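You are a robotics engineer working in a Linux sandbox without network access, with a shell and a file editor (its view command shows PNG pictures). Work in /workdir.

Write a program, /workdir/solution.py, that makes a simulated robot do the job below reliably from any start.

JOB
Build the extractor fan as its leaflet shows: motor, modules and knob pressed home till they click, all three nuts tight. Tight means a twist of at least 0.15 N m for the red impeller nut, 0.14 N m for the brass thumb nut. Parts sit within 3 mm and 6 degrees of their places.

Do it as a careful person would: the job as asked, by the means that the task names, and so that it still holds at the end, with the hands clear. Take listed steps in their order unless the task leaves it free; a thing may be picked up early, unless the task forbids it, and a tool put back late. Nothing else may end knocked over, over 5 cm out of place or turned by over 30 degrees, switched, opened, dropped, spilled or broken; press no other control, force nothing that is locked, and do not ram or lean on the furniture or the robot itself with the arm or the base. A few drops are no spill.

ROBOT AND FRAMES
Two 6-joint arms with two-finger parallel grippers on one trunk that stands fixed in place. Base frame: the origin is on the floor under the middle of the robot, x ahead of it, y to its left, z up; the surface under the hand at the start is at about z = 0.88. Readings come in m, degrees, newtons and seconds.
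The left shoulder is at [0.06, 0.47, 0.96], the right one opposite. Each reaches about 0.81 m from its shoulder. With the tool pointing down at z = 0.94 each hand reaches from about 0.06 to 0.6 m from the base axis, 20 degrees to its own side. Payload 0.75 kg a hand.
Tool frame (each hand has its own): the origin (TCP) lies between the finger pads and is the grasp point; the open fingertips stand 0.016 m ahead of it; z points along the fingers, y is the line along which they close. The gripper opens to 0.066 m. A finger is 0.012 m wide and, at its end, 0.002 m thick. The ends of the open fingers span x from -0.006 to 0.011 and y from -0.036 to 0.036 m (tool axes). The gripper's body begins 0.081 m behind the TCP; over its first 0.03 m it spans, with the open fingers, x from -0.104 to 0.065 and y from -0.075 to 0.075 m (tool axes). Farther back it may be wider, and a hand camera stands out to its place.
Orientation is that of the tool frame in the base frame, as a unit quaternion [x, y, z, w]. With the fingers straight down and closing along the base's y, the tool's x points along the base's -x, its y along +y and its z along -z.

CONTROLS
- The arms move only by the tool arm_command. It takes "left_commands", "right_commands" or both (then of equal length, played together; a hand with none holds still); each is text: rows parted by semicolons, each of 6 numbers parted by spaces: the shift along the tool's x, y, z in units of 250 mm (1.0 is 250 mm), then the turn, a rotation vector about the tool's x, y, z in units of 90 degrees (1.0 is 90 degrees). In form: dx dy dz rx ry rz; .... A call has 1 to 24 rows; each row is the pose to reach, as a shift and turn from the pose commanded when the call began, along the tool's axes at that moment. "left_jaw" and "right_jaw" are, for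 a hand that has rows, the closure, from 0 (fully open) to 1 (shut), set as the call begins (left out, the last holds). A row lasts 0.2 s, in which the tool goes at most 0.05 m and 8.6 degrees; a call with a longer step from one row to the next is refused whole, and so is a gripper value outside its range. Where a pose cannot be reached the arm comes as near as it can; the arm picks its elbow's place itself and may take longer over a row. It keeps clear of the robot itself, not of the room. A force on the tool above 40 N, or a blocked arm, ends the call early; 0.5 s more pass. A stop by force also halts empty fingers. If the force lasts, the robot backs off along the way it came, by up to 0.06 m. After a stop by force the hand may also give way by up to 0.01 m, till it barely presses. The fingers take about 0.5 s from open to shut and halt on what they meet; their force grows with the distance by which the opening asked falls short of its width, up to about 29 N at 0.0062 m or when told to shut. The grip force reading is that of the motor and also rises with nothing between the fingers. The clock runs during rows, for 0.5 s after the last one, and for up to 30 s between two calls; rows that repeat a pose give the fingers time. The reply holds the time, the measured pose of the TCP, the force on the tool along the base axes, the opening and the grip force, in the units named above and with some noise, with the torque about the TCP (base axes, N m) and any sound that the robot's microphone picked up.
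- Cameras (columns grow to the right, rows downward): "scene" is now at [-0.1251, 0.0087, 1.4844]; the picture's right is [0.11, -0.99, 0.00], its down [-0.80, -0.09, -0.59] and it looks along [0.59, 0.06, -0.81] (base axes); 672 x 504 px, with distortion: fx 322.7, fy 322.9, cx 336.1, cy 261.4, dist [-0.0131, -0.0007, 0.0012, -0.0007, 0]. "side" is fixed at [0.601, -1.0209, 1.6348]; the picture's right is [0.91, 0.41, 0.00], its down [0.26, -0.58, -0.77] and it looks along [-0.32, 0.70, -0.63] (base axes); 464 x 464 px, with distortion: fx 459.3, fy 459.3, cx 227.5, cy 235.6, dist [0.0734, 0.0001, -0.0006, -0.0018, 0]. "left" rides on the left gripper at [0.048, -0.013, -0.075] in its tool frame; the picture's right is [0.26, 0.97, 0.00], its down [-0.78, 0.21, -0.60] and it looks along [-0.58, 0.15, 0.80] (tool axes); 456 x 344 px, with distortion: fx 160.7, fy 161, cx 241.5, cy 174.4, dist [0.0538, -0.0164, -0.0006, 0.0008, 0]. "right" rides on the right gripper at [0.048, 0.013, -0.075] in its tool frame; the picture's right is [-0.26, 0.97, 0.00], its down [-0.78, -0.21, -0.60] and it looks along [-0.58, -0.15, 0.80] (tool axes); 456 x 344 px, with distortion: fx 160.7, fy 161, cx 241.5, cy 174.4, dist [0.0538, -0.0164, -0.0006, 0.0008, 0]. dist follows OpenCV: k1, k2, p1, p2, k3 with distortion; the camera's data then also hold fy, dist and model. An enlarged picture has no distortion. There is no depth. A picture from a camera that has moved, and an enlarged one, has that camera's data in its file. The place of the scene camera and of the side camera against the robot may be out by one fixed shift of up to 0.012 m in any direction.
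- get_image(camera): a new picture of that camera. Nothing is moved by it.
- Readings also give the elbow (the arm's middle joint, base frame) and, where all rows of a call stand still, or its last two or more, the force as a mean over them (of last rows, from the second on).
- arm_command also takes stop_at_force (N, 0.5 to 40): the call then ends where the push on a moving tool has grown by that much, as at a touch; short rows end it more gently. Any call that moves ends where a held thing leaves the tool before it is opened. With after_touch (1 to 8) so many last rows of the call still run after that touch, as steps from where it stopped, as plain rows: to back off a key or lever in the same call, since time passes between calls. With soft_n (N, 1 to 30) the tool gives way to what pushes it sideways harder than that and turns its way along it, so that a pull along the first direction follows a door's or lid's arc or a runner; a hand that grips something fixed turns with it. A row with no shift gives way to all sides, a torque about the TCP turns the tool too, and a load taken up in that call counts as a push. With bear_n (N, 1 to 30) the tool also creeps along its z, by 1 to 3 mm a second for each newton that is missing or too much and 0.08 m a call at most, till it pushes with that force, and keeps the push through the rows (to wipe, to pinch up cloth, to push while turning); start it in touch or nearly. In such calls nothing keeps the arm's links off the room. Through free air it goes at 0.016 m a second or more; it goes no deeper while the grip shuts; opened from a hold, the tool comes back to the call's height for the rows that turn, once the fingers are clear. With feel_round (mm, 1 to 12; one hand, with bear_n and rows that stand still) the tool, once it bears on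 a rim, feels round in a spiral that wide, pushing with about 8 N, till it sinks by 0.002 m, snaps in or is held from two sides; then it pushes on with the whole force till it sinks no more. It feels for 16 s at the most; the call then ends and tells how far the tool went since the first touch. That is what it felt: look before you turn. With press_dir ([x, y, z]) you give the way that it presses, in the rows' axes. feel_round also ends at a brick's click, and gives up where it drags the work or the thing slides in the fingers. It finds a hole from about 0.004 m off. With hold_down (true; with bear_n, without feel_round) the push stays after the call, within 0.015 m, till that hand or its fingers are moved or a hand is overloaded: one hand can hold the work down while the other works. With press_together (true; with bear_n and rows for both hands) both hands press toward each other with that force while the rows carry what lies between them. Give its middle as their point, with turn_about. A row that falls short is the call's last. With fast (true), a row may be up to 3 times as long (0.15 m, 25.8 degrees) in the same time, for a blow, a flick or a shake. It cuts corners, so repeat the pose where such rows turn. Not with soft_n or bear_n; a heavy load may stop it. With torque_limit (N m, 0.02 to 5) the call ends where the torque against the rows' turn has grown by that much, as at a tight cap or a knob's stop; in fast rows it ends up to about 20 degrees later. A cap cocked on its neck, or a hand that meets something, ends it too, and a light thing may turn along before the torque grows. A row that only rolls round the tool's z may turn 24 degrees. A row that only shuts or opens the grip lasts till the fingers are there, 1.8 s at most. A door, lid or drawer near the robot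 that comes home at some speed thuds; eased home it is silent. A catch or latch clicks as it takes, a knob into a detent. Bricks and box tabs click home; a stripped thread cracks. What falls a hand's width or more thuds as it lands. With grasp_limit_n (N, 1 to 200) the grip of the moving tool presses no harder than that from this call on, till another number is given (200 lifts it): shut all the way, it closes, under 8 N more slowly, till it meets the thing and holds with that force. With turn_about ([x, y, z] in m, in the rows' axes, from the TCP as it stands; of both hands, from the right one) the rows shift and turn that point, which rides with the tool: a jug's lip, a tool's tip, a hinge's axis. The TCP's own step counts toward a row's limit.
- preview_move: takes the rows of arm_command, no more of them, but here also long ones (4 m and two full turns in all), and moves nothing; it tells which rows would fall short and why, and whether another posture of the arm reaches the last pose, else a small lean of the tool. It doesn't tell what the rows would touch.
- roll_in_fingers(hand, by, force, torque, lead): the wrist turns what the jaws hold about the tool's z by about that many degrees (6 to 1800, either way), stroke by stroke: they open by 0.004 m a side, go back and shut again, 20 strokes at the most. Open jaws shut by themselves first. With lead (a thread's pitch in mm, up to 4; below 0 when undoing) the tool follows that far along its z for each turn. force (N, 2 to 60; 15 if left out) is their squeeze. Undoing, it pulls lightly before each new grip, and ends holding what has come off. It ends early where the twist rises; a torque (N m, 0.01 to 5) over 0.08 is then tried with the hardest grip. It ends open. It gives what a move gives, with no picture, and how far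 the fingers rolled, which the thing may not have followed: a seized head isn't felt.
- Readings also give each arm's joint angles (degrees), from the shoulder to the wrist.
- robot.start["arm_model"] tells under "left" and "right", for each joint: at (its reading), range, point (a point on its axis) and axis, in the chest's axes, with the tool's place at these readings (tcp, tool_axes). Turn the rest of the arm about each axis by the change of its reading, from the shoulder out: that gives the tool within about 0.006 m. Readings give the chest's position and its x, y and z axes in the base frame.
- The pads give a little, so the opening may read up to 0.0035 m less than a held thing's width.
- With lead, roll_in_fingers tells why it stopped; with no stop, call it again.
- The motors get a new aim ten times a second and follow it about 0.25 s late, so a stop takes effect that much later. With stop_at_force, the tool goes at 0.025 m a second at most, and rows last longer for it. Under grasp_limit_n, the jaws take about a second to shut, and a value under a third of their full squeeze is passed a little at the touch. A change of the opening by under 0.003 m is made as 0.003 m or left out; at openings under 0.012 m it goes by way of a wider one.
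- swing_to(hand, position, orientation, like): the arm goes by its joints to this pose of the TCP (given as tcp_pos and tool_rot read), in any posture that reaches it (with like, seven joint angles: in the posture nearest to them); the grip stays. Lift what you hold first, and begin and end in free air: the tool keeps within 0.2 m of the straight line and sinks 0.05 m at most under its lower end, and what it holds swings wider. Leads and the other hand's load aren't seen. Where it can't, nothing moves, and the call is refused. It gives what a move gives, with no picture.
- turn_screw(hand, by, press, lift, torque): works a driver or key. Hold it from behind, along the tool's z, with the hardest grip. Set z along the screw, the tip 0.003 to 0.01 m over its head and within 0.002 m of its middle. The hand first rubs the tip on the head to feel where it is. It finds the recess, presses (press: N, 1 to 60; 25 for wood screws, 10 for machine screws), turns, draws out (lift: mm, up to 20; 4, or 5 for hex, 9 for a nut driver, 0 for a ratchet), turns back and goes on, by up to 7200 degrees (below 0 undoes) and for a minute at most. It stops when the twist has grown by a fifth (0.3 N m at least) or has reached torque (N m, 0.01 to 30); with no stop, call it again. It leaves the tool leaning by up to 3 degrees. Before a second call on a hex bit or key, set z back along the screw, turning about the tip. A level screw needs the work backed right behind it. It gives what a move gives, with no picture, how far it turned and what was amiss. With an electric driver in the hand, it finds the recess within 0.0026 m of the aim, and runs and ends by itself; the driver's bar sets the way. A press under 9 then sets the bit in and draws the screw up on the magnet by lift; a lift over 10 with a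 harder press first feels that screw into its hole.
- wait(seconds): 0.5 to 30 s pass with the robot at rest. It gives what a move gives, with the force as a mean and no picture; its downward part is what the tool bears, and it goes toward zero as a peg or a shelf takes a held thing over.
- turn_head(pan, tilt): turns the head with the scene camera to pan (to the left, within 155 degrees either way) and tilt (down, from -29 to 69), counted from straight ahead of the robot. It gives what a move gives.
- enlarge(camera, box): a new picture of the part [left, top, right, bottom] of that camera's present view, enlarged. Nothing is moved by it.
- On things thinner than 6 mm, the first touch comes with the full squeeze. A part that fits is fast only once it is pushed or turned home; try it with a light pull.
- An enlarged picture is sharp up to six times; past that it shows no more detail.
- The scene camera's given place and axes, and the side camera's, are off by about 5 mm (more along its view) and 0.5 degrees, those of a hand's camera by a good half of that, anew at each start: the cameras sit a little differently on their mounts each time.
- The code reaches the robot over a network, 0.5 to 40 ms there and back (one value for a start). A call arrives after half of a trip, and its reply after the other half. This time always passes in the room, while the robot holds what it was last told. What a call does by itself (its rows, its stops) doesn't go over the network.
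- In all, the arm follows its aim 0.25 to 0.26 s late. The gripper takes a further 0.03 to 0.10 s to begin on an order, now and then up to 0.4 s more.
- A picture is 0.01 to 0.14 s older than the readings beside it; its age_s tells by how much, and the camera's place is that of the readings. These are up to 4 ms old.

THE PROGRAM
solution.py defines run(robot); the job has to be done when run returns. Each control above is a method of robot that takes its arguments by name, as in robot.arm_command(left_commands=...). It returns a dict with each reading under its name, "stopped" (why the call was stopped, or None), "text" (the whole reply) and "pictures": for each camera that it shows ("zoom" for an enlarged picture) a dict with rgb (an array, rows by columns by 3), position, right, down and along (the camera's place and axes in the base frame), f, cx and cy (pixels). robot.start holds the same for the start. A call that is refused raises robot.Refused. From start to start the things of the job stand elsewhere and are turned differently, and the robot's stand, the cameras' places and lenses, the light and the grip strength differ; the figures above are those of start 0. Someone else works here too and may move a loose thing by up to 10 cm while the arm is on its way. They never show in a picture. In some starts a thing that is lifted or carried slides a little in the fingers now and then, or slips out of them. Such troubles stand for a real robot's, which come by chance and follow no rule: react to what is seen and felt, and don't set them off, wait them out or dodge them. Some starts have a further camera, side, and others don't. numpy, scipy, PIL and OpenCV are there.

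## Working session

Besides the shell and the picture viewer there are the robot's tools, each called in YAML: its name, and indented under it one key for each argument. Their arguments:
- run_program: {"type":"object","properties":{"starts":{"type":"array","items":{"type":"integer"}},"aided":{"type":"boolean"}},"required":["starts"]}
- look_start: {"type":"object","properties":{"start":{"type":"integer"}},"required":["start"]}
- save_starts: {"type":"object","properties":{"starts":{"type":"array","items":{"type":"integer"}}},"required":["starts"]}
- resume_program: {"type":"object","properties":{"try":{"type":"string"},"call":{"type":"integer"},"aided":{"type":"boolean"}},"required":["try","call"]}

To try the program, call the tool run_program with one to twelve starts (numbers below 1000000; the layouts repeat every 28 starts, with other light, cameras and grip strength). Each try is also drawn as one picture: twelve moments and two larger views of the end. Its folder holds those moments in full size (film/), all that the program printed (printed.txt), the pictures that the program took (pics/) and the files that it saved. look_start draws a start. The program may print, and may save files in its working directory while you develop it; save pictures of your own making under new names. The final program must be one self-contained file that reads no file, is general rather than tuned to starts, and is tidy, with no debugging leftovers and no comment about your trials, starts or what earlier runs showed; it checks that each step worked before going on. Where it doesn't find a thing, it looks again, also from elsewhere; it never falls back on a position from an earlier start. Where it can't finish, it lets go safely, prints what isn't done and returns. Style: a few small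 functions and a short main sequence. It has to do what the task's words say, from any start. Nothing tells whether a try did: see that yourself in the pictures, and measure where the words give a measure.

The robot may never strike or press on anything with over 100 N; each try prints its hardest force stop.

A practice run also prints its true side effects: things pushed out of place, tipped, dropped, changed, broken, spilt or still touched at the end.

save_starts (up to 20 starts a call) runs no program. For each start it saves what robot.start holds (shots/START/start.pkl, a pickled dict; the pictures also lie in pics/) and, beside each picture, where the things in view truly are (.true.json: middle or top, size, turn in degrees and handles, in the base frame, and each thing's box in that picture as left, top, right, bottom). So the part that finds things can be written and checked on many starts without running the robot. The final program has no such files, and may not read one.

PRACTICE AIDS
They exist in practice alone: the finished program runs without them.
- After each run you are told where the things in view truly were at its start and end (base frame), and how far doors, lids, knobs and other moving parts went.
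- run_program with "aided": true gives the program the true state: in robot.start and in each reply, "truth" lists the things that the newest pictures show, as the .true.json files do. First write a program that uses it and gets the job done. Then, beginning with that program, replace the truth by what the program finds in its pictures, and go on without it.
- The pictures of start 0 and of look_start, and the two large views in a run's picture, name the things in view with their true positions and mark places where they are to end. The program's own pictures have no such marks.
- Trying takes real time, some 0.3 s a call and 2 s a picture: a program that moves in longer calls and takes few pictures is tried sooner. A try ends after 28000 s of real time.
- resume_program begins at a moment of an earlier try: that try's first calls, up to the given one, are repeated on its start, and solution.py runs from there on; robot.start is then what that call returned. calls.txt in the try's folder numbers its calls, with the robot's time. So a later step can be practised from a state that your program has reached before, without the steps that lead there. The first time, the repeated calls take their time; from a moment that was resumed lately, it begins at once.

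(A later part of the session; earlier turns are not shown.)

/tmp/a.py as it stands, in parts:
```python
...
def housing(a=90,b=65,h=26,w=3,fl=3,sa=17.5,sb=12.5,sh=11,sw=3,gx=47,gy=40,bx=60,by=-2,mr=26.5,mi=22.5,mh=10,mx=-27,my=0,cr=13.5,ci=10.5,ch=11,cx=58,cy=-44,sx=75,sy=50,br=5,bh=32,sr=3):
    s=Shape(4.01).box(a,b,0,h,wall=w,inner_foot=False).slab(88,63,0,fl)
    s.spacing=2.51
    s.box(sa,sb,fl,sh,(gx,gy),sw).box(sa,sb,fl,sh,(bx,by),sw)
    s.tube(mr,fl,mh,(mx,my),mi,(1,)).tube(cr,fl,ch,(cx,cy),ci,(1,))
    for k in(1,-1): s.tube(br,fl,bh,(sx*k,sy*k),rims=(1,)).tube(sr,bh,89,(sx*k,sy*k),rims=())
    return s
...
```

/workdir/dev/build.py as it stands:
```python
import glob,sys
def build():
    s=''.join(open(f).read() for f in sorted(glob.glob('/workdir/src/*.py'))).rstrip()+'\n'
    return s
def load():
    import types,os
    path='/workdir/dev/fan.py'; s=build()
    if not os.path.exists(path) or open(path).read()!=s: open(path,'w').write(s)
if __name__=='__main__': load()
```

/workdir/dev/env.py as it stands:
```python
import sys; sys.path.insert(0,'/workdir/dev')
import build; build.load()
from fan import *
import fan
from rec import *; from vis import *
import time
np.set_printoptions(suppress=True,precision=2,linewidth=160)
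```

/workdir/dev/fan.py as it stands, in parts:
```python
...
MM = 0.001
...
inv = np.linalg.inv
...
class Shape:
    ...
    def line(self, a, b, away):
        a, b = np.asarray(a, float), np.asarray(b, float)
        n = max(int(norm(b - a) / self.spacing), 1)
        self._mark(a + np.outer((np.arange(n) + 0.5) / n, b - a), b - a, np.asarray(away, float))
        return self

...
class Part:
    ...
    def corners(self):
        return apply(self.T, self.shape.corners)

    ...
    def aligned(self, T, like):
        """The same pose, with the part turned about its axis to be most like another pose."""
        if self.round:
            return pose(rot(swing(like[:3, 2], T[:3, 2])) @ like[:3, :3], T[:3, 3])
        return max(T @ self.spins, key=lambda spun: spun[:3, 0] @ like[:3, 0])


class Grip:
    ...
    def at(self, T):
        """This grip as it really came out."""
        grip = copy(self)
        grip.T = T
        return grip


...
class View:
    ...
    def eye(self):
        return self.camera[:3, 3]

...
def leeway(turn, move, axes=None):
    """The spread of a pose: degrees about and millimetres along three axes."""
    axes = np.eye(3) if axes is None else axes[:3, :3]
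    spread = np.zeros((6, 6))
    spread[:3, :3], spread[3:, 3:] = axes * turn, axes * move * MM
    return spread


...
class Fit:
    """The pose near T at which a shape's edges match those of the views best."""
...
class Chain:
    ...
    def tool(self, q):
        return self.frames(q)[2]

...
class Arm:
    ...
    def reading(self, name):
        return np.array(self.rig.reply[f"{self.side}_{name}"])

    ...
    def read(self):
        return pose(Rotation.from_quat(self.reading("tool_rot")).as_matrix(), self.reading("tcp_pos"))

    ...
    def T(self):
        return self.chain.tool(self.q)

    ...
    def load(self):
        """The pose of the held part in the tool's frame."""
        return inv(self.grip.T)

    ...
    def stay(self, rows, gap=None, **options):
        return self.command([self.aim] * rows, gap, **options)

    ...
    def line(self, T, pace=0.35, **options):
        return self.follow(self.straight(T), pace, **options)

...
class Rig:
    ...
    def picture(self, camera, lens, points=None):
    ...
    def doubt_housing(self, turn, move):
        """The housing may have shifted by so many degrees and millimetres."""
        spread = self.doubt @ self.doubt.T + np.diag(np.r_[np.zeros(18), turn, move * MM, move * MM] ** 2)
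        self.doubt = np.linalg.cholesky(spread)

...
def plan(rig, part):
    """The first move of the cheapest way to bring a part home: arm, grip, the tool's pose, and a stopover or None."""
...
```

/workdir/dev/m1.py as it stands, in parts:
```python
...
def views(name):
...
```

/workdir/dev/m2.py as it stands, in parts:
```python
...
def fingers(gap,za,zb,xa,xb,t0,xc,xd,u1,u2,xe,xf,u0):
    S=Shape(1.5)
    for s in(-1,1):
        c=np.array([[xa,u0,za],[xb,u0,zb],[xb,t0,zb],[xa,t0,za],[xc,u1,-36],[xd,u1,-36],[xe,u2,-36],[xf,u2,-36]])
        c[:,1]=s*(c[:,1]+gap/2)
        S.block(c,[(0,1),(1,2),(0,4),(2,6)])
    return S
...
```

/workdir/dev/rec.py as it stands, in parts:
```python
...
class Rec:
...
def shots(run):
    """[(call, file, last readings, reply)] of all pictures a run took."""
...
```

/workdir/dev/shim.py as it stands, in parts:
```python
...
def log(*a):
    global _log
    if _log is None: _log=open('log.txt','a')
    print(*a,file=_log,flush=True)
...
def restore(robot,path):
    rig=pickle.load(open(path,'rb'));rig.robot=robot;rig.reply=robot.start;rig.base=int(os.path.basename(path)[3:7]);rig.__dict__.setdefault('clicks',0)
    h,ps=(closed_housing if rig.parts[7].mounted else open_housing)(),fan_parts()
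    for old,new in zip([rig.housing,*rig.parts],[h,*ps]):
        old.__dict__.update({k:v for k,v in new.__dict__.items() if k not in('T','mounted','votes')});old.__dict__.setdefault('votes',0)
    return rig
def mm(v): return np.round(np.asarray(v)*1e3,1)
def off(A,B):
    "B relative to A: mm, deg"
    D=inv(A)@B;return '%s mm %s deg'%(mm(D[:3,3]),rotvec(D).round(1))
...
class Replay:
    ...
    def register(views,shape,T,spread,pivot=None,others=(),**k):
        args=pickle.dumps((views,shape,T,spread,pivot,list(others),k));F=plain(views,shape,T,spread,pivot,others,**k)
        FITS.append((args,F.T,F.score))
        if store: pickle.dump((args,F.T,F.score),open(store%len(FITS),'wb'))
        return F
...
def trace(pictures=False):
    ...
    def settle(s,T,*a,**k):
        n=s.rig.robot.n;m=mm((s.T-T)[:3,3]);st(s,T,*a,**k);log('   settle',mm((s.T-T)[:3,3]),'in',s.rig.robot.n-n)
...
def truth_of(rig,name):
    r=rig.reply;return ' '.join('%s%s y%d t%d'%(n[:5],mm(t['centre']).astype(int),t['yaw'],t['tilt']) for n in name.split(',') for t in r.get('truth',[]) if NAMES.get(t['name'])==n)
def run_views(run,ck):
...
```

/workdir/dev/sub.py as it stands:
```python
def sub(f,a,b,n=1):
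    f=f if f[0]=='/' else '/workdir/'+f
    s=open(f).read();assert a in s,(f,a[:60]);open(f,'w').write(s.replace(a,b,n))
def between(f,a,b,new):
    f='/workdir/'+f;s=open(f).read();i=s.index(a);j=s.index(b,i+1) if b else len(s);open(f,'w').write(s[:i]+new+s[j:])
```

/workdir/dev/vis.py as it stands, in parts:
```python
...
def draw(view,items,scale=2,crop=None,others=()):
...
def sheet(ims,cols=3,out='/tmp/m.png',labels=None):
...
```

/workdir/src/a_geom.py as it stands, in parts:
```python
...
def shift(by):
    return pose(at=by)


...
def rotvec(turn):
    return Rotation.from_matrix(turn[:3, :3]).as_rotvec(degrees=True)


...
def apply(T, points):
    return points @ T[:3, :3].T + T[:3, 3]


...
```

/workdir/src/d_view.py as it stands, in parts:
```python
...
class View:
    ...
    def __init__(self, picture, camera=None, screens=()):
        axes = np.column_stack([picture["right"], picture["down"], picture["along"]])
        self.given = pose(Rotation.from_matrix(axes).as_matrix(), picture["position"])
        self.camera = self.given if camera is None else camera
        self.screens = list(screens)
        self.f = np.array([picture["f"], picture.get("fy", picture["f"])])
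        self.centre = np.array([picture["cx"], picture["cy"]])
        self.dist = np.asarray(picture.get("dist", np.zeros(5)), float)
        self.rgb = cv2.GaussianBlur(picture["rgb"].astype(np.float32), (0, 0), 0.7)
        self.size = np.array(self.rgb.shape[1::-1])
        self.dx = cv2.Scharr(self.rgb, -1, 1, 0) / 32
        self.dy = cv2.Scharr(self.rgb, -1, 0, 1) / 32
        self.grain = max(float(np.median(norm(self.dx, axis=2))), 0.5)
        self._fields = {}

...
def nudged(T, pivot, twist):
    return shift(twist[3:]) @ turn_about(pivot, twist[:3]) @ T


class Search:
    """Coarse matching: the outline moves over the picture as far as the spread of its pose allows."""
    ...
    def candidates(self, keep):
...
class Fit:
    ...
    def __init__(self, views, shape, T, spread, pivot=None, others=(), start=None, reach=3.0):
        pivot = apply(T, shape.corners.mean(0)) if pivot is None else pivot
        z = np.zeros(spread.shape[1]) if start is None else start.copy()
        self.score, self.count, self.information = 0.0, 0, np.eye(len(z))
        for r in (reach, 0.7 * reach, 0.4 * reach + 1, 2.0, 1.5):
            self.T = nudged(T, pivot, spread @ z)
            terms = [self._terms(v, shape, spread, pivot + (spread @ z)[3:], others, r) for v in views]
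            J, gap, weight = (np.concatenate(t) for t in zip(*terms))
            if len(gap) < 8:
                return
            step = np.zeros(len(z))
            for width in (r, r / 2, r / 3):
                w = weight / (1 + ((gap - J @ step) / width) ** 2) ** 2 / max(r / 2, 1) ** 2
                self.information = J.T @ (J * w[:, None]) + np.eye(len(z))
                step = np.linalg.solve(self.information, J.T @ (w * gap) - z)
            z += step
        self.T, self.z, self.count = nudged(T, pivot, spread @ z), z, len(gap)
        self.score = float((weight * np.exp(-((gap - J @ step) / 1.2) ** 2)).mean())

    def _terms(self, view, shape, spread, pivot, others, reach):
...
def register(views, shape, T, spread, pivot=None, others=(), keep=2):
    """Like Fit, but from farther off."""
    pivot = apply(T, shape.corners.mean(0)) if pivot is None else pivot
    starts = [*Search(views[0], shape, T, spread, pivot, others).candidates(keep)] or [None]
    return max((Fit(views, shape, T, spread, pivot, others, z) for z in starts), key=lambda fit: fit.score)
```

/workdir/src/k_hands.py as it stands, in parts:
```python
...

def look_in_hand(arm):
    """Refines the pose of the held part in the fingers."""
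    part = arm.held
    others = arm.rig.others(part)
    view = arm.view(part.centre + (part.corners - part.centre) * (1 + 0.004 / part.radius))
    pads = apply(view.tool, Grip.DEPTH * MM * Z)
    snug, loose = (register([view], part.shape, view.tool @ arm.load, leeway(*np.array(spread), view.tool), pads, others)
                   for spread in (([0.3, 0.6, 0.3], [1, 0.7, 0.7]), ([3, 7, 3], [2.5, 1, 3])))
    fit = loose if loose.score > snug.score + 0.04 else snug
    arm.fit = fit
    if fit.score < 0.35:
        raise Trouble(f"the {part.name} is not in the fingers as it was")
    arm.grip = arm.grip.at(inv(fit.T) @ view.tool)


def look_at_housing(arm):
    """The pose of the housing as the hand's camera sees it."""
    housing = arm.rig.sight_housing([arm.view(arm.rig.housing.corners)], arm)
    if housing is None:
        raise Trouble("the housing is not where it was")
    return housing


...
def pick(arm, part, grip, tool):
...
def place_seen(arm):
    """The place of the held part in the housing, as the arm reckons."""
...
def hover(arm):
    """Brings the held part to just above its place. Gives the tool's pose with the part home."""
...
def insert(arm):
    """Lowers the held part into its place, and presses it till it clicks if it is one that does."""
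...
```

View /tmp/m.png

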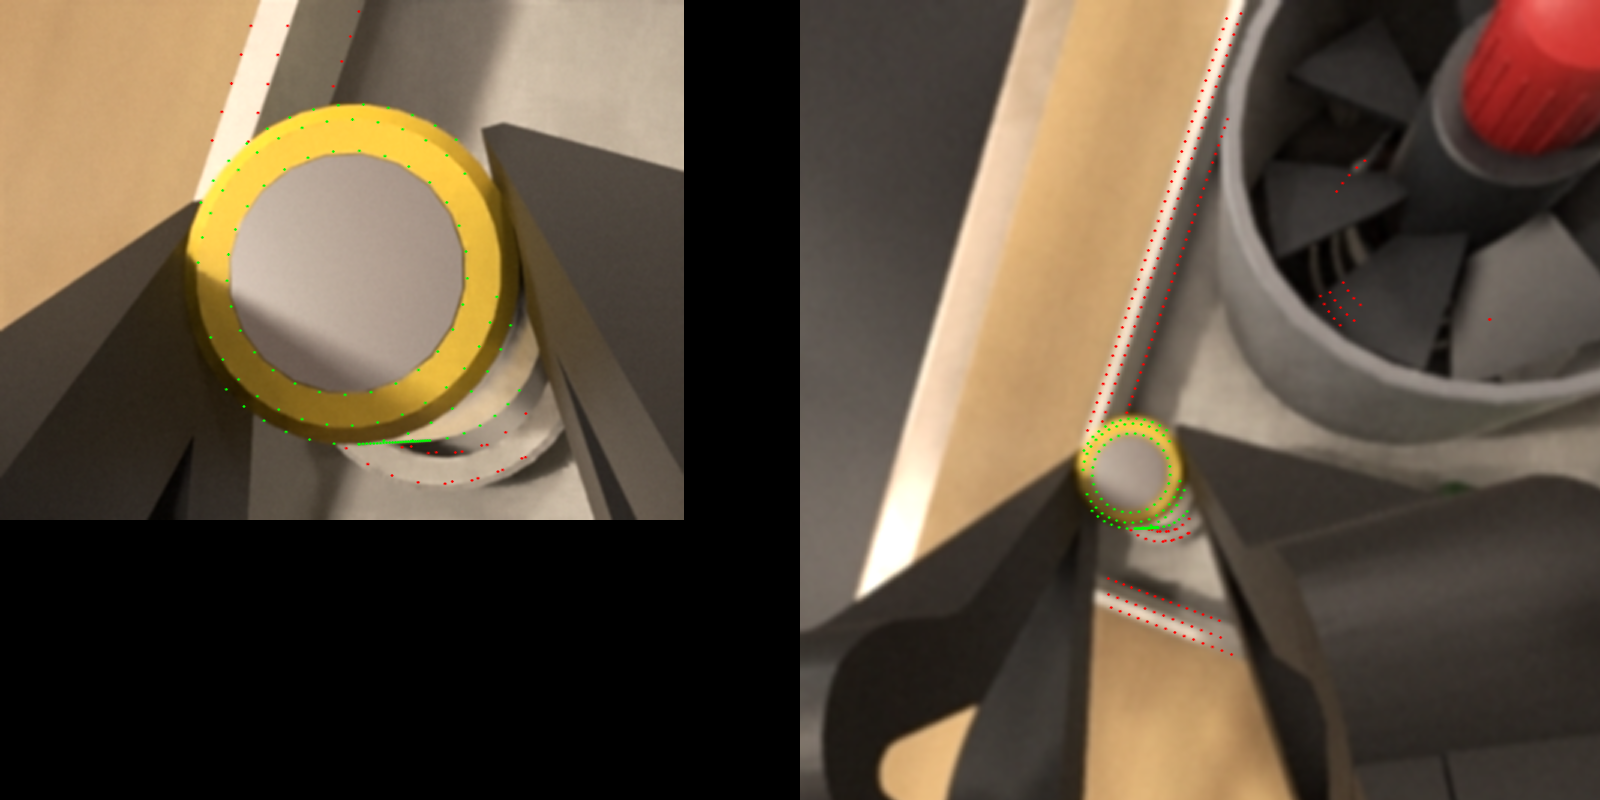

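```bash
cd /workdir
python - <<'E'
exec(open('/workdir/dev/env.py').read())
from shim import *
rig,V=run_views('028_start5','028_start5/ck_0454_fail.pkl')
ks=sorted(V)[-2:]
arm=rig.arms[1];rig.reply=None
z,w=V[ks[0]](),V[ks[1]]()
oth=[(p.shape,p.T) for p in rig.mounted]+[(arm.held.shape,z.tool@arm.load)]
H=rig.housing
f1=register([w],H.shape,H.T,leeway(.5,1.5),w.eye,oth)
f2=Fit([w,z],H.shape,f1.T,leeway(.5,1.5),w.eye,oth,reach=8)
print(f1.score,off(H.T,f1.T),f2.score,off(H.T,f2.T))
M=shift(np.array([58,-43,10])*MM);print(off(f1.T@M,f2.T@M))
ims=[draw(z,[(H.shape,f.T)],scale=1.7,others=oth) for f in(f1,f2)]
sheet(ims,2)
E
```

```text
0.7332801155789748 [ 0.1 -0.2  0.3] mm [-0.1  0.  -0. ] deg 0.6870556573899823 [-0.1 -0.   0.3] mm [-0.3  0.1  0.2] deg
[-0.   0.4 -0. ] mm [-0.1  0.1  0.2] deg
```

View /tmp/m.png

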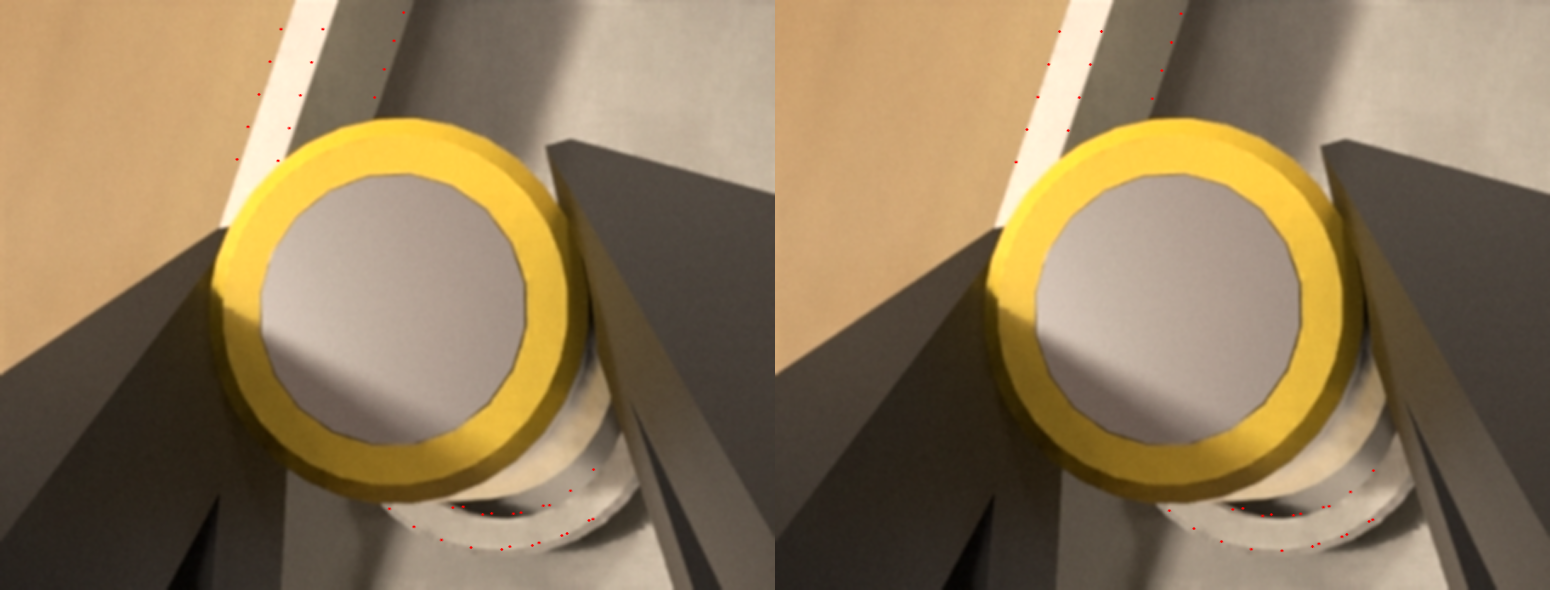

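```bash
cd /workdir && python - <<'E'
exec(open('/workdir/dev/env.py').read())
import rec
sh=rec.shots('/workdir/runs/028_start5')
for i in (3,5,7,9,20+1,41):
    a,b=rec.picture(sh[i][1]),rec.picture(sh[i+1][1])
    if i==3: print({k:v for k,v in a.items() if k in('f','fy','cx','cy')},{k:v for k,v in b.items() if k in('f','fy','cx','cy')},sh[i][4],sh[i+1][4])
    k=a['f']/b['f']
    A=cv2.GaussianBlur(a['rgb'].astype(np.float32).mean(2),(0,0),3.5)
    M=np.array([[1/k,0,b['cx']-a['cx']/k],[0,1/k,b['cy']-a['cy']/k]])
    B=cv2.warpAffine(b['rgb'].astype(np.float32).mean(2),M,A.shape[::-1],flags=cv2.INTER_CUBIC|cv2.WARP_INVERSE_MAP)
    W=np.eye(2,3,dtype=np.float32)
    c,W=cv2.findTransformECC(A,B,W,cv2.MOTION_TRANSLATION)
    print(round(k,2),round(c,3),W[:,2],W[:,2]/(k-1))
E
grep -n "cx" dev/*.py | grep -v fan.py | cut -c1-160 | head
```

```text
{'f': 1020.3, 'cx': 231.3, 'cy': 304.8} {'f': 163.2, 'cx': 243.8, 'cy': 178.0} {'camera': 'right', 'box': [205, 126, 277, 181]} {'camera': 'right', 'box': [4, 0, 456, 340]}
6.25 0.988 [-1.76 -0.71] [-0.33 -0.14]
6.25 0.989 [-1.87 -0.86] [-0.36 -0.16]
6.17 0.989 [-1.83 -0.99] [-0.35 -0.19]
6.17 0.99 [-1.92 -1.1 ] [-0.37 -0.21]
6.17 0.987 [-2.12 -1.42] [-0.41 -0.27]
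6.17 0.986 [-2.34 -1.47] [-0.45 -0.28]
dev/mosaic.py:19:        p=dict(s.tiles[0]);p.update(f=F['f']*k,cx=(F['cx']-box[0])*k,cy=(F['cy']-box[1])*k);p.pop('fy',0)
dev/mosaic.py:24:            M=np.array([[a,0,t['cx']-a*p['cx']],[0,a,t['cy']-a*p['cy']]])
```

```bash
cd /workdir && python - <<'E'
exec(open('/workdir/dev/env.py').read())
import rec
for run in('025_start0','026_start0','027_start0','028_start5'):
  sh=rec.shots('/workdir/runs/'+run);R=[]
  for i in range(len(sh)-1):
    if sh[i+1][0]!=sh[i][0]+1 or len(R)>8: continue
    a,b=rec.picture(sh[i][1]),rec.picture(sh[i+1][1])
    k=a['f']/b['f']
    if k<1.5: continue
    r=[k]
    for g in(1,2.2):
      A=cv2.GaussianBlur((a['rgb'][...,1].astype(np.float32)/255)**g,(0,0),.55*k)
      M=np.array([[1/k,0,b['cx']-a['cx']/k],[0,1/k,b['cy']-a['cy']/k]])
      B=cv2.warpAffine((b['rgb'][...,1].astype(np.float32)/255)**g,M,A.shape[::-1],flags=cv2.INTER_CUBIC|cv2.WARP_INVERSE_MAP)
      c,W=cv2.findTransformECC(A,B,np.eye(2,3,dtype=np.float32),cv2.MOTION_AFFINE)
      m=np.array([228,172,1]);r+=[*((W@m-m[:2])/(k-1)),(W[0,0]-1)*100,(W[1,1]-1)*100]
    R.append(r)
  print(run,len(R),np.mean(R,0),np.std(R,0)[1:3],sh[i][4])
E
```

```text
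025_start0 9 [ 3.3  -0.3  -0.11  0.07 -0.07 -0.28 -0.14 -0.07 -0.07] [0.07 0.03] {'camera': 'right', 'box': [165, 98, 300, 199]}
026_start0 9 [ 3.28 -0.27 -0.11  0.04 -0.05 -0.25 -0.13 -0.1  -0.  ] [0.06 0.03] {'camera': 'right', 'box': [163, 93, 302, 198]}
027_start0 9 [ 2.29 -0.36 -0.31 -0.04  0.02 -0.36 -0.35 -0.04  0.01] [0.04 0.07] {'camera': 'right', 'box': [122, 37, 327, 191]}
028_start5 9 [ 6.19 -0.47 -0.14  1.03  0.65 -0.45 -0.23  0.62  0.82] [0.07 0.04] {'camera': 'right', 'box': [204, 125, 277, 180]}
```

```bash
cd /workdir && cat runs/026_start0/solution.py; ls runs/02[4-7]_start0/*.pkl; head -5 runs/026_start0/calls.txt | cut -c1-200; grep -c . runs/026_start0/calls.txt; head -3 runs/026_start0/log.txt; cat runs/027_start0/solution.py | head -20
```

```text
exec(open('/workdir/dev/env.py').read())
import shim
from shim import *
def run(robot):
    robot=Rec(robot);rig=restore(robot,glob.glob('/workdir/runs/023_start0/ck_*_fail.pkl')[0]);trace()
    p=rig.parts[4];p.T=rig.housing.T@p.home
    arm,g,tool,stop=fan.plan(rig,p);fan.pick(arm,p,g,tool)
    def rel(tool): return mm((arm.T@arm.grip-tool@arm.grip)[:3,3])
    for tilt,far in((8,7),(5,7),(8,9),(11,7)):
        for corner in(50,230,130,310):
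            tool=fan.hover(arm)
            mouth=shift(p.depth*Z)@tool@arm.grip;way=mouth[:3,:3]@toward(corner)
            T=turn_about(mouth[:3,3],tilt*np.cross(Z,way))@shift(p.depth*Z)@tool
            arm.line(shift((5*Z-3.5*way)*MM)@T,0.15);out=[]
            arm.line(shift((-2*Z-3.5*way)*MM)@T,0.05);out.append(str(rel(tool)))
            arm.glide((arm.T@arm.grip)[:3,3],way*far*MM);out.append(str(rel(tool)))
            arm.line(shift((-6*Z+1.5*way)*MM)@arm.T,0.05);r=rel(tool);out.append(str(r))
            now=arm.T@arm.grip;up=shift([*(now-mouth)[:2,3],0])@tool;arm.line(up,0.15);r=rel(tool);out.append(str(r))
            log('TIP',tilt,far,corner,way[:2].round(1),' '.join(out),'IN' if r[2]<4 else '')
            arm.line(shift(14*MM*Z)@arm.T);rig.doubt_housing(1.5,3)
runs/024_start0/log.pkl
runs/025_start0/log.pkl
runs/026_start0/log.pkl
runs/027_start0/log.pkl
1 2.3 s arm_command
2 5.1 s arm_command
3 5.1 s get_image
4 5.1 s enlarge
5 8.7 s arm_command
577
#370 496 plan humidity module: right lean -12 h 33 q [ 53.  35.  63.  -7.  92. 144.] stop False
#372 499 look_at r humidity module 0.51 n=236 at [372.3 -91.7 915.6] up [0.02 0.04 1.  ]
   settle [-0.1  1.3  2.8] in 1
exec(open('/workdir/dev/env.py').read())
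import shim
from shim import *
def run(robot):
    robot=Rec(robot);rig=restore(robot,glob.glob('/workdir/runs/023_start0/ck_*_moto.pkl')[0]);trace()
    p=rig.parts[2]
    arm,g,tool,stop=fan.plan(rig,p);fan.pick(arm,p,g,tool)
    def rel(tool): return mm((arm.T@arm.grip-tool@arm.grip)[:3,3])
    for tilt,far in((0,0),(8,5),(0,0),(12,5),(8,6)):
        for corner in(50,230,130,310):
            tool=fan.hover(arm);out=[]
            mouth=shift(p.depth*Z)@tool@arm.grip;way=toward(corner)
            if tilt:
                T=turn_about(mouth[:3,3],-tilt*np.cross(Z,way))@shift(p.depth*Z)@tool
                arm.line(shift((5*Z-2*way)*MM)@T,0.15)
                arm.line(shift((-2*Z-2*way)*MM)@T,0.05);out.append(str(rel(tool)))
                arm.glide((arm.T@arm.grip)[:3,3],way*far*MM);out.append(str(rel(tool)))
                arm.line(shift((-5*Z+1*way)*MM)@arm.T,0.05);out.append(str(rel(tool)))
                now=arm.T@arm.grip;up=shift([*(now-mouth)[:2,3],p.depth-7*MM])@tool;arm.line(up,0.15)
            else: arm.line(shift((p.depth-7*MM)*Z)@tool,0.05)
```

```bash
cd /workdir && cp -r src /tmp/src_028 && python - <<'E'
import sys;sys.path.insert(0,'dev')
from sub import *
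sub('src/d_view.py','self.centre = np.array([picture["cx"], picture["cy"]])','self.centre = np.array([picture["cx"], picture["cy"]]) - 0.25')
sub('src/d_view.py','''        for r in (reach, 0.7 * reach, 0.4 * reach + 1, 2.0, 1.5):
            self.T = nudged(T, pivot, spread @ z)
            terms = [self._terms(v, shape, spread, pivot + (spread @ z)[3:], others, r) for v in views]
''','''        finest = max(view.f[0] for view in views)
        for r in (reach, 0.7 * reach, 0.4 * reach + 1, 0.2 * reach + 1.4, 0.1 * reach + 1.2):
            self.T = nudged(T, pivot, spread @ z)
            terms = [self._terms(view, shape, spread, pivot + (spread @ z)[3:], others, max(r * view.f[0] / finest, 1.5))
                     for view in views]
''')
sub('src/d_view.py','''    """Like Fit, but from farther off."""
    pivot = apply(T, shape.corners.mean(0)) if pivot is None else pivot
    starts = [*Search(views[0], shape, T, spread, pivot, others).candidates(keep)] or [None]
    return max((Fit(views, shape, T, spread, pivot, others, z) for z in starts), key=lambda fit: fit.score)
''','''    """Like Fit, but from farther off. The first view is searched, and any closer ones refine what it gives."""
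    pivot = apply(T, shape.corners.mean(0)) if pivot is None else pivot
    starts = [*Search(views[0], shape, T, spread, pivot, others).candidates(keep)] or [None]
    best = max((Fit(views[:1], shape, T, spread, pivot, others, z) for z in starts), key=lambda fit: fit.score)
    return Fit(views, shape, T, spread, pivot, others, best.z, 8) if views[1:] and best.count else best
''')
sub('src/k_hands.py','''    """Refines the pose of the held part in the fingers."""''','''    """Refines the pose of the held part in the fingers. Gives the view."""''')
sub('src/k_hands.py','(1 + 0.004 / part.radius))','(1 + 0.006 / part.radius))')
sub('src/k_hands.py','''    arm.grip = arm.grip.at(inv(fit.T) @ view.tool)
''','''    arm.grip = arm.grip.at(inv(fit.T) @ view.tool)
    return view
''')
sub('src/k_hands.py','def look_at_housing(arm):','def look_at_housing(arm, *closer):')
sub('src/k_hands.py','[arm.view(arm.rig.housing.corners)], arm)','[arm.view(arm.rig.housing.corners), *closer], arm)')
sub('src/k_hands.py','''    look_in_hand(arm)
    if part.name != "cover":
        return look_at_housing(arm) @ part.home''','''    close = look_in_hand(arm)
    if part.name != "cover":
        return look_at_housing(arm, close) @ part.home''')
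E
cat > solution.py <<'E'
exec(open('/workdir/dev/env.py').read())
import shim
from shim import *
def run(robot):
    robot=Rec(robot);rig=restore(robot,glob.glob('/workdir/runs/023_start0/ck_*_fail.pkl')[0]);trace()
    p=rig.parts[4];p.T=rig.housing.T@p.home;p.marks=()
    for a in rig.arms: a.held=a.grip=None
    arm,g,tool,stop=fan.plan(rig,p);fan.pick(arm,p,g,tool)
    def rel(tool): return mm((arm.T@arm.load-tool@arm.load)[:3,3])
    n=0
    for trial in range(14):
        tool=fan.hover(arm)
        for attempt in range(8):
            n+=1
            if n>48: return
            arm.settle(shift((p.depth+2*MM)*Z)@tool,5*MM*Z,0.6,arm.load[:3,3],0.15,tries=3)
            a=rel(tool)
            if trial%2: arm.stay(2,bear_n=3,press_dir=[float(v) for v in -arm.T[2,:3]])
            else: arm.line(shift((p.depth-3*MM)*Z)@tool,0.1)
            b=rel(tool);F=arm.reading('wrist_force').round()
            if b[2]<5: log('TIP',trial,attempt,a,b,F,'IN');break
            rig.doubt_housing(.7,1.5)
            home=p.aligned(fan.place_seen(arm),tool@arm.load);foot=arm.T@arm.load
            d=(foot-home)[:3,3]-p.depth*Z;ray=foot[:3,3]-(arm.T@arm.mount)[:3,3]
            corr=0.7*ray*np.clip(d[2],-2*MM,2*MM)/ray[2]
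            log('TIP',trial,attempt,a,b,F,'seen',mm(d),rotvec(inv(home)@foot).round(1),'corr',mm(corr),truth_of(rig,p.name+',housing'))
            tool=shift(corr)@home@arm.grip.T
            arm.line(shift(7*MM*Z)@arm.T,rest=0)
        arm.line(shift(14*MM*Z)@arm.T);rig.doubt_housing(1.5,3)
E
ls runs/023_start0/*.pkl
```

```text
runs/023_start0/ck_0026.pkl
runs/023_start0/ck_0048_duct.pkl
runs/023_start0/ck_0071_moto.pkl
runs/023_start0/ck_0138_impe.pkl
runs/023_start0/ck_0253_red .pkl
runs/023_start0/ck_0370_fail.pkl
runs/023_start0/log.pkl
```

resume_program:
  try: "023_start0"
  call: 370
  aided: true

```text
start 0: the program ran to its end; ended at 877 s after 396 calls; force stops 0; side effects: xf sensor is still touched; picture: runs/029_start0/film.png
truly, at the start (base frame, m): fan housing middle [0.332, 0.02, 0.934], turned -90.0 degrees; grey duct ring middle [0.377, -0.155, 0.913], turned -90.0 degrees; black impeller middle [0.384, -0.284, 0.903], turned -90.0 degrees; fan cover middle [0.388, 0.356, 0.922], turned -144.0 degrees; fan motor middle [0.27, -0.125, 0.92], turned -90.0 degrees; red impeller nut middle [0.227, -0.271, 0.897], turned 6.0 degrees; blue timer module middle [0.387, 0.155, 0.931], turned -90.0 degrees; green humidity module middle [0.223, 0.236, 0.898], turned 152.0 degrees; yellow capacitor middle [0.425, 0.004, 0.899], turned 10.0 degrees; brass thumb nut middle [0.268, -0.197, 0.895], turned -107.0 degrees; brass thumb nut middle [0.224, -0.036, 0.895], turned 62.0 degrees; blue timer knob middle [0.303, -0.245, 0.896], turned -35.0 degrees; fan parts board middle [0.332, 0.01, 0.884], turned -90.0 degrees; tooth mug middle [0.494, 0.165, 0.928], turned 0.0 degrees; toothbrush middle [0.471, -0.035, 0.888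], turned -92.0 degrees; toothbrush middle [0.504, -0.025, 0.888], turned -88.0 degrees
truly, at the end (base frame, m): fan housing middle [0.335, -0.045, 0.934], turned -90.0 degrees; grey duct ring middle [0.336, -0.018, 0.917], turned -30.0 degrees; black impeller middle [0.334, -0.019, 0.931], turned -9.0 degrees; fan cover middle [0.39, 0.358, 0.922], turned -144.0 degrees; fan motor middle [0.335, -0.019, 0.924], turned -115.0 degrees; red impeller nut middle [0.335, -0.019, 0.953], turned 1.0 degrees; blue timer module middle [0.388, 0.156, 0.931], turned -90.0 degrees; green humidity module middle [0.374, -0.093, 0.927], turned 89.0 degrees; yellow capacitor middle [0.428, 0.005, 0.899], turned 10.0 degrees; brass thumb nut middle [0.269, -0.196, 0.895], turned -107.0 degrees; brass thumb nut middle [0.225, -0.035, 0.895], turned 62.0 degrees; blue timer knob middle [0.304, -0.244, 0.896], turned -35.0 degrees; fan parts board middle [0.333, 0.011, 0.884], turned -90.0 degrees; toothbrush middle [0.471, -0.035, 0.888], turned -92.0 degrees; toothbrush middle [0.504, -0.025, 0.888], turned -88.0 degrees; dental retainer middle [0.489, -0.2, 0.885], turned 0.0 degrees
```

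```bash
cd /workdir; grep -h "plan\|TIP" runs/029_start0/log.txt | sed 's/  */ /g;s/humid//;s/housi//' | cut -c1-175
```

```text
#370 496 plan ity module: right lean -12 h 33 q [ 53. 35. 63. -7. 92. 144.] stop False
TIP 0 0 [-0.3 -0.1 10.4] [-0.1 -0. 7.6] [ 8. 13. 18.] seen [-0.5 -0.7 0.5] [-0. -0.3 0.1] corr [0.1 0.2 0.4] [373 -94 922] y89 t180 [334 -46 934] y-90 t0
TIP 0 1 [-0.4 0.1 7.7] [0.1 0.5 7.4] [ 6. 7. 12.] seen [0.1 0.5 0.4] [ 0. -0.1 0.1] corr [0. 0.2 0.3] [373 -93 922] y89 t180 [335 -46 934] y-90 t0
TIP 0 2 [-0.5 0.1 8.9] [-0.3 0.4 7.3] [-0. 0. 8.] seen [-0.2 0.6 0.8] [-0. -0. 0.1] corr [0.1 0.3 0.6] [373 -93 922] y89 t180 [335 -46 934] y-90 t0
TIP 0 3 [ 0. -0. 9.] [-0. 0.4 7.1] [12. 17. 8.] seen [-0.1 0.9 0.8] [0.1 0.2 0.1] corr [0.1 0.3 0.5] [373 -93 922] y89 t179 [335 -46 934] y-90 t0
TIP 0 4 [ 0.2 -0.6 7.2] [1. 0. 6.4] [14. 19. 3.] seen [ 0.8 0.1 -0.3] [-0. 0.1 0. ] corr [-0. -0.1 -0.2] [375 -93 921] y89 t179 [335 -46 934] y-90 t0
TIP 0 5 [ 0.6 -0.1 9.6] [ 0.4 -0.4 3.7] [2. 3. 7.] IN
TIP 1 0 [-0.4 -0.4 9.3] [0. 0.1 7.6] [ 6. 7. 11.] seen [ 0.1 -0.1 0.8] [ 0.1 -0.1 -0. ] corr [0.1 0.3 0.6] [373 -94 922] y89 t180 [334 -46 934] y-91 t0
TIP 1 1 [-0.2 0.1 9.1] [-0.2 0. 7.2] [13. 18. 6.] seen [-0.2 0.6 0.7] [0. 0.3 0.2] corr [0.1 0.3 0.5] [373 -94 922] y89 t179 [334 -46 934] y-91 t0
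TIP 1 2 [-0.3 -0.3 8.2] [-0. 0.1 7.2] [14. 20. 4.] seen [0.1 0. 0.6] [ 0. 0.1 -0.1] corr [0.1 0.2 0.4] [373 -94 922] y89 t179 [334 -46 934] y-91 t0
TIP 1 3 [-0.1 0.3 10.4] [-0.3 0.4 7.4] [5. 6. 9.] seen [-0.2 0.6 0.8] [-0.1 0.1 0.1] corr [0.1 0.3 0.5] [373 -93 922] y89 t179 [334 -46 934] y-91 t0
TIP 1 4 [-0.5 -0.1 7.8] [-0.3 -0. 6.7] [ 6. 9. 15.] seen [-0.3 0.2 0.7] [-0.3 -0.4 -0.1] corr [0.1 0.3 0.5] [373 -93 922] y89 t180 [334 -46 934] y-91 t0
TIP 1 5 [ 0.1 -0.4 9.4] [-0.1 -0.7 7.4] [ 9. 14. 14.] seen [-0.2 -0.4 0.6] [-0. -0.2 0.1] corr [0.1 0.3 0.4] [373 -94 922] y89 t180 [334 -46 934] y-91 t0
TIP 1 6 [0.1 0.1 8.1] [0.6 0.8 7.5] [2. 2. 6.] seen [0.8 1.3 1. ] [0.3 0.3 0.1] corr [0.1 0.4 0.7] [374 -93 922] y89 t179 [334 -46 934] y-91 t0
TIP 1 7 [ 0.1 -1.1 7.1] [ 0.1 -1.1 7.1] [-4. -4. 7.] seen [ 0.2 -1.2 0.8] [ 0. -0.3 0. ] corr [0.1 0.3 0.5] [373 -94 922] y89 t180 [334 -46 934] y-91 t0
TIP 2 0 [-0.3 -0.4 8. ] [0.1 0.1 8.1] [11. 16. 8.] seen [-0. -0.1 1.2] [0.3 0.2 0.1] corr [0.1 0.5 0.8] [373 -93 922] y89 t179 [335 -46 934] y-91 t0
TIP 2 1 [0.6 0.2 9.6] [ 0.3 -0.3 4.8] [2. 3. 7.] IN
TIP 3 0 [-0.1 -0.5 9.4] [-0.1 -0. 7.5] [ 8. 12. 14.] seen [-0. 0.3 0.7] [ 0.2 -0.3 -0.1] corr [0.1 0.3 0.5] [373 -93 922] y89 t180 [335 -46 934] y-91 t0
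TIP 3 1 [-0.5 0.1 8. ] [-0.4 0.1 7.2] [13. 18. 6.] seen [-0.2 0.2 0.9] [0.1 0.1 0.1] corr [0.1 0.4 0.6] [373 -93 922] y89 t179 [335 -46 934] y-90 t0
TIP 3 2 [-0.1 -0.3 9. ] [0.3 0.2 8.9] [0. 1. 5.] seen [0.1 0.6 2.2] [ 0.1 0.1 -0.3] corr [0.2 0.8 1.4] [373 -93 923] y89 t179 [335 -46 934] y-90 t0
TIP 3 3 [-0.1 -0.3 8.8] [ 0. -0.4 6.2] [ 6. 8. 11.] seen [0.4 0.3 0.6] [-0.1 -0.3 0.2] corr [0.1 0.2 0.4] [374 -93 922] y89 t180 [335 -46 934] y-90 t0
TIP 3 4 [-0.5 0.1 7.3] [-0.5 0.1 7.3] [-3. -5. 5.] seen [-0.6 0.3 0.7] [-0.1 -0.2 -0.1] corr [0.1 0.3 0.5] [373 -93 922] y89 t180 [335 -46 934] y-90 t0
TIP 3 5 [-0.4 0. 8.9] [-0.5 0.1 7.2] [11. 14. 5.] seen [-0.2 0.3 0.8] [0. 0. 0.1] corr [0.1 0.3 0.6] [373 -93 922] y89 t179 [335 -46 934] y-90 t0
TIP 3 6 [-0.2 0. 7.3] [-0.3 -0.1 7.4] [13. 19. 6.] seen [-0.4 0.5 1.1] [0.2 0.3 0.3] corr [0.1 0.4 0.8] [373 -93 922] y89 t179 [335 -46 934] y-90 t0
TIP 3 7 [-0. 0.2 10.1] [0.1 0.3 6.8] [4. 6. 9.] seen [0.3 0.5 0.4] [ 0.1 -0.2 0. ] corr [0. 0.2 0.3] [373 -93 922] y89 t180 [335 -46 934] y-90 t0
TIP 4 0 [0.2 0.1 8.4] [ 0.2 -0.2 7.4] [-3. -4. 10.] seen [ 0.1 -0.5 0.7] [ 0.1 0. -0.1] corr [0.1 0.3 0.5] [373 -94 922] y89 t179 [335 -46 934] y-90 t0
TIP 4 1 [ 0.4 -0.3 7.4] [ 0.5 -0.2 7.4] [2. 4. 7.] seen [0.7 0. 0.8] [-0. -0.1 0. ] corr [0.1 0.3 0.6] [374 -93 922] y89 t180 [335 -46 934] y-90 t0
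TIP 4 2 [-0.5 1.1 9.6] [-0.2 0.9 7.2] [ 9. 15. 16.] seen [-0.3 1.4 0.8] [ 0.2 0.2 -0.1] corr [0.1 0.3 0.6] [373 -92 922] y89 t179 [335 -46 934] y-90 t0
TIP 4 3 [-0.4 0.1 9. ] [ 0.4 -0.6 7.2] [ 9. 14. 16.] seen [ 0.2 -0.4 0.9] [0.2 0.1 0.2] corr [0.1 0.4 0.6] [374 -94 922] y89 t179 [335 -46 934] y-90 t0
TIP 4 4 [ 0.4 -0.2 9.6] [ 0.5 -0.4 7.4] [ -8. -12. 3.] seen [ 0.6 -0.2 0.7] [ 0.2 -0. -0.1] corr [0.1 0.3 0.5] [374 -93 922] y89 t179 [335 -46 934] y-90 t0
TIP 4 5 [-0.3 -0.4 7.2] [-0.2 -0.4 7.1] [ 7. 9. 14.] seen [-0.2 0.3 0.8] [-0.2 -0.2 -0. ] corr [0.1 0.3 0.6] [373 -93 922] y89 t180 [335 -46 934] y-90 t0
TIP 4 6 [-0.3 -0.1 7.9] [0.2 0.5 7.4] [13. 18. 8.] seen [0.1 0.7 0.9] [0.2 0.1 0.1] corr [0.1 0.3 0.6] [374 -93 922] y89 t179 [335 -46 934] y-90 t0
TIP 4 7 [-0.2 0.5 10.5] [0.3 0.1 7. ] [ 8. 13. 17.] seen [0.4 0.4 0.6] [ 0.1 -0.1 0.1] corr [0.1 0.2 0.4] [374 -93 922] y89 t180 [335 -46 934] y-90 t0
TIP 5 0 [-0.2 -0.3 7.4] [-0.2 -0.2 7.4] [2. 4. 8.] seen [-0. -0.2 0.7] [-0.1 -0.4 -0.1] corr [0.1 0.3 0.5] [374 -93 922] y89 t180 [335 -46 934] y-90 t0
TIP 5 1 [-0. 0.2 10. ] [0.1 0.3 7.2] [10. 14. 4.] seen [0.2 0.5 0.6] [ 0. 0.2 -0.1] corr [0.1 0.3 0.5] [374 -93 922] y89 t179 [335 -45 934] y-90 t0
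TIP 5 2 [ 0. -0.1 9.3] [-0.2 -0.7 7.3] [4. 6. 9.] seen [-0.1 -0.5 0.6] [ 0. -0.1 0.1] corr [0.1 0.3 0.4] [374 -93 922] y89 t180 [335 -45 934] y-90 t0
TIP 5 3 [ 0.3 0.3 10.1] [0.8 0.4 6.9] [2. 4. 7.] seen [0.7 0.2 0.5] [ 0.1 -0.1 0.1] corr [0.1 0.2 0.3] [375 -92 922] y89 t179 [335 -45 934] y-90 t0
TIP 5 4 [-0.1 -0.5 7.4] [-0.1 -0.5 7.4] [ 4. 6. 10.] seen [0.7 0.2 0.8] [ 0.1 -0.2 0.2] corr [0.1 0.3 0.5] [374 -93 922] y89 t180 [335 -46 934] y-90 t0
TIP 5 5 [0.3 0.1 8.6] [0.5 0. 7.2] [ 8. 13. 15.] seen [0.3 0.3 0.9] [ 0.3 0. -0. ] corr [0.1 0.4 0.6] [374 -93 922] y89 t179 [335 -46 934] y-90 t0
TIP 5 6 [-0.1 -0.5 9.5] [0.4 0. 8.1] [2. 4. 6.] seen [0.5 0.1 1.5] [-0.2 -0. 0.1] corr [0.2 0.6 1. ] [374 -93 923] y89 t179 [335 -46 934] y-90 t0
TIP 5 7 [ 0.2 -0.1 9.3] [0.5 0.3 7.2] [14. 18. 3.] seen [0.6 1. 1.3] [-0. -0. 0.] corr [0.1 0.5 0.9] [374 -92 922] y89 t179 [335 -46 934] y-90 t0
TIP 6 0 [ 0.2 -0. 9.1] [-0. -0.1 7.6] [ 7. 7. 12.] seen [-0.1 -0.1 0.7] [ 0.2 0.1 -0. ] corr [0.1 0.3 0.5] [374 -93 922] y89 t179 [335 -46 934] y-90 t0
TIP 6 1 [ 0.1 -0.2 8.7] [0.6 0.1 6.9] [ 8. 10. 12.] seen [0.7 0.5 0.2] [ 0.3 -0.1 -0.3] corr [0. 0.1 0.2] [374 -93 922] y89 t180 [335 -46 934] y-90 t0
TIP 6 2 [ 0.2 -0. 9.5] [ 1.3 -0.2 7. ] [ 7. 12. 18.] seen [ 1.3 -0.5 0.3] [ 0.5 -0.2 -0.2] corr [0. 0.1 0.2] [375 -93 922] y89 t179 [335 -45 934] y-90 t0
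TIP 6 3 [-0.1 0.4 8.6] [0.2 0.8 7.3] [-0. 1. 12.] seen [0.3 0.8 0.5] [ 0.2 -0.1 0.2] corr [0.1 0.2 0.4] [374 -92 922] y89 t180 [335 -45 934] y-90 t0
TIP 6 4 [-0.3 -0.2 9.1] [-0.1 1.1 7.6] [12. 17. 8.] seen [-0.2 1.5 1. ] [0.1 0.4 0.1] corr [0.1 0.4 0.7] [374 -92 922] y89 t179 [335 -45 934] y-90 t0
TIP 6 5 [ 0.4 -0.4 7.3] [ 0.4 -0.5 7.3] [14. 18. 5.] seen [ 0.6 -0.3 0.8] [ 0.1 0.2 -0. ] corr [0.1 0.3 0.5] [374 -93 922] y89 t179 [335 -45 934] y-90 t0
TIP 6 6 [0.2 0.1 8.9] [0.6 1. 6.5] [4. 3. 8.] seen [0.6 1.2 0.4] [0.2 0.2 0.1] corr [0. 0.1 0.3] [374 -92 922] y89 t179 [335 -45 934] y-90 t0
TIP 6 7 [-0.1 0.1 8.2] [0.3 0.5 7.8] [10. 14. 16.] seen [0.3 0.7 1.2] [0.2 0.2 0.3] corr [0.1 0.5 0.8] [374 -92 922] y89 t179 [335 -45 934] y-90 t0
```

```bash
cd /workdir && python - <<'E'
exec(open('/workdir/dev/env.py').read())
import rec
sh=rec.shots('/workdir/runs/029_start0')
ims=[]
for n,f,*_ in (sh[7],sh[-2]):
    im=cv2.imread(f)[...,::-1];print(n,im.shape);ims.append(cv2.resize(np.clip(im*1.5,0,255).astype(np.uint8),None,fx=1.8,fy=1.8,interpolation=cv2.INTER_CUBIC))
sheet(ims,2)
E
```

```text
24 (347, 456, 3)
394 (347, 456, 3)
```

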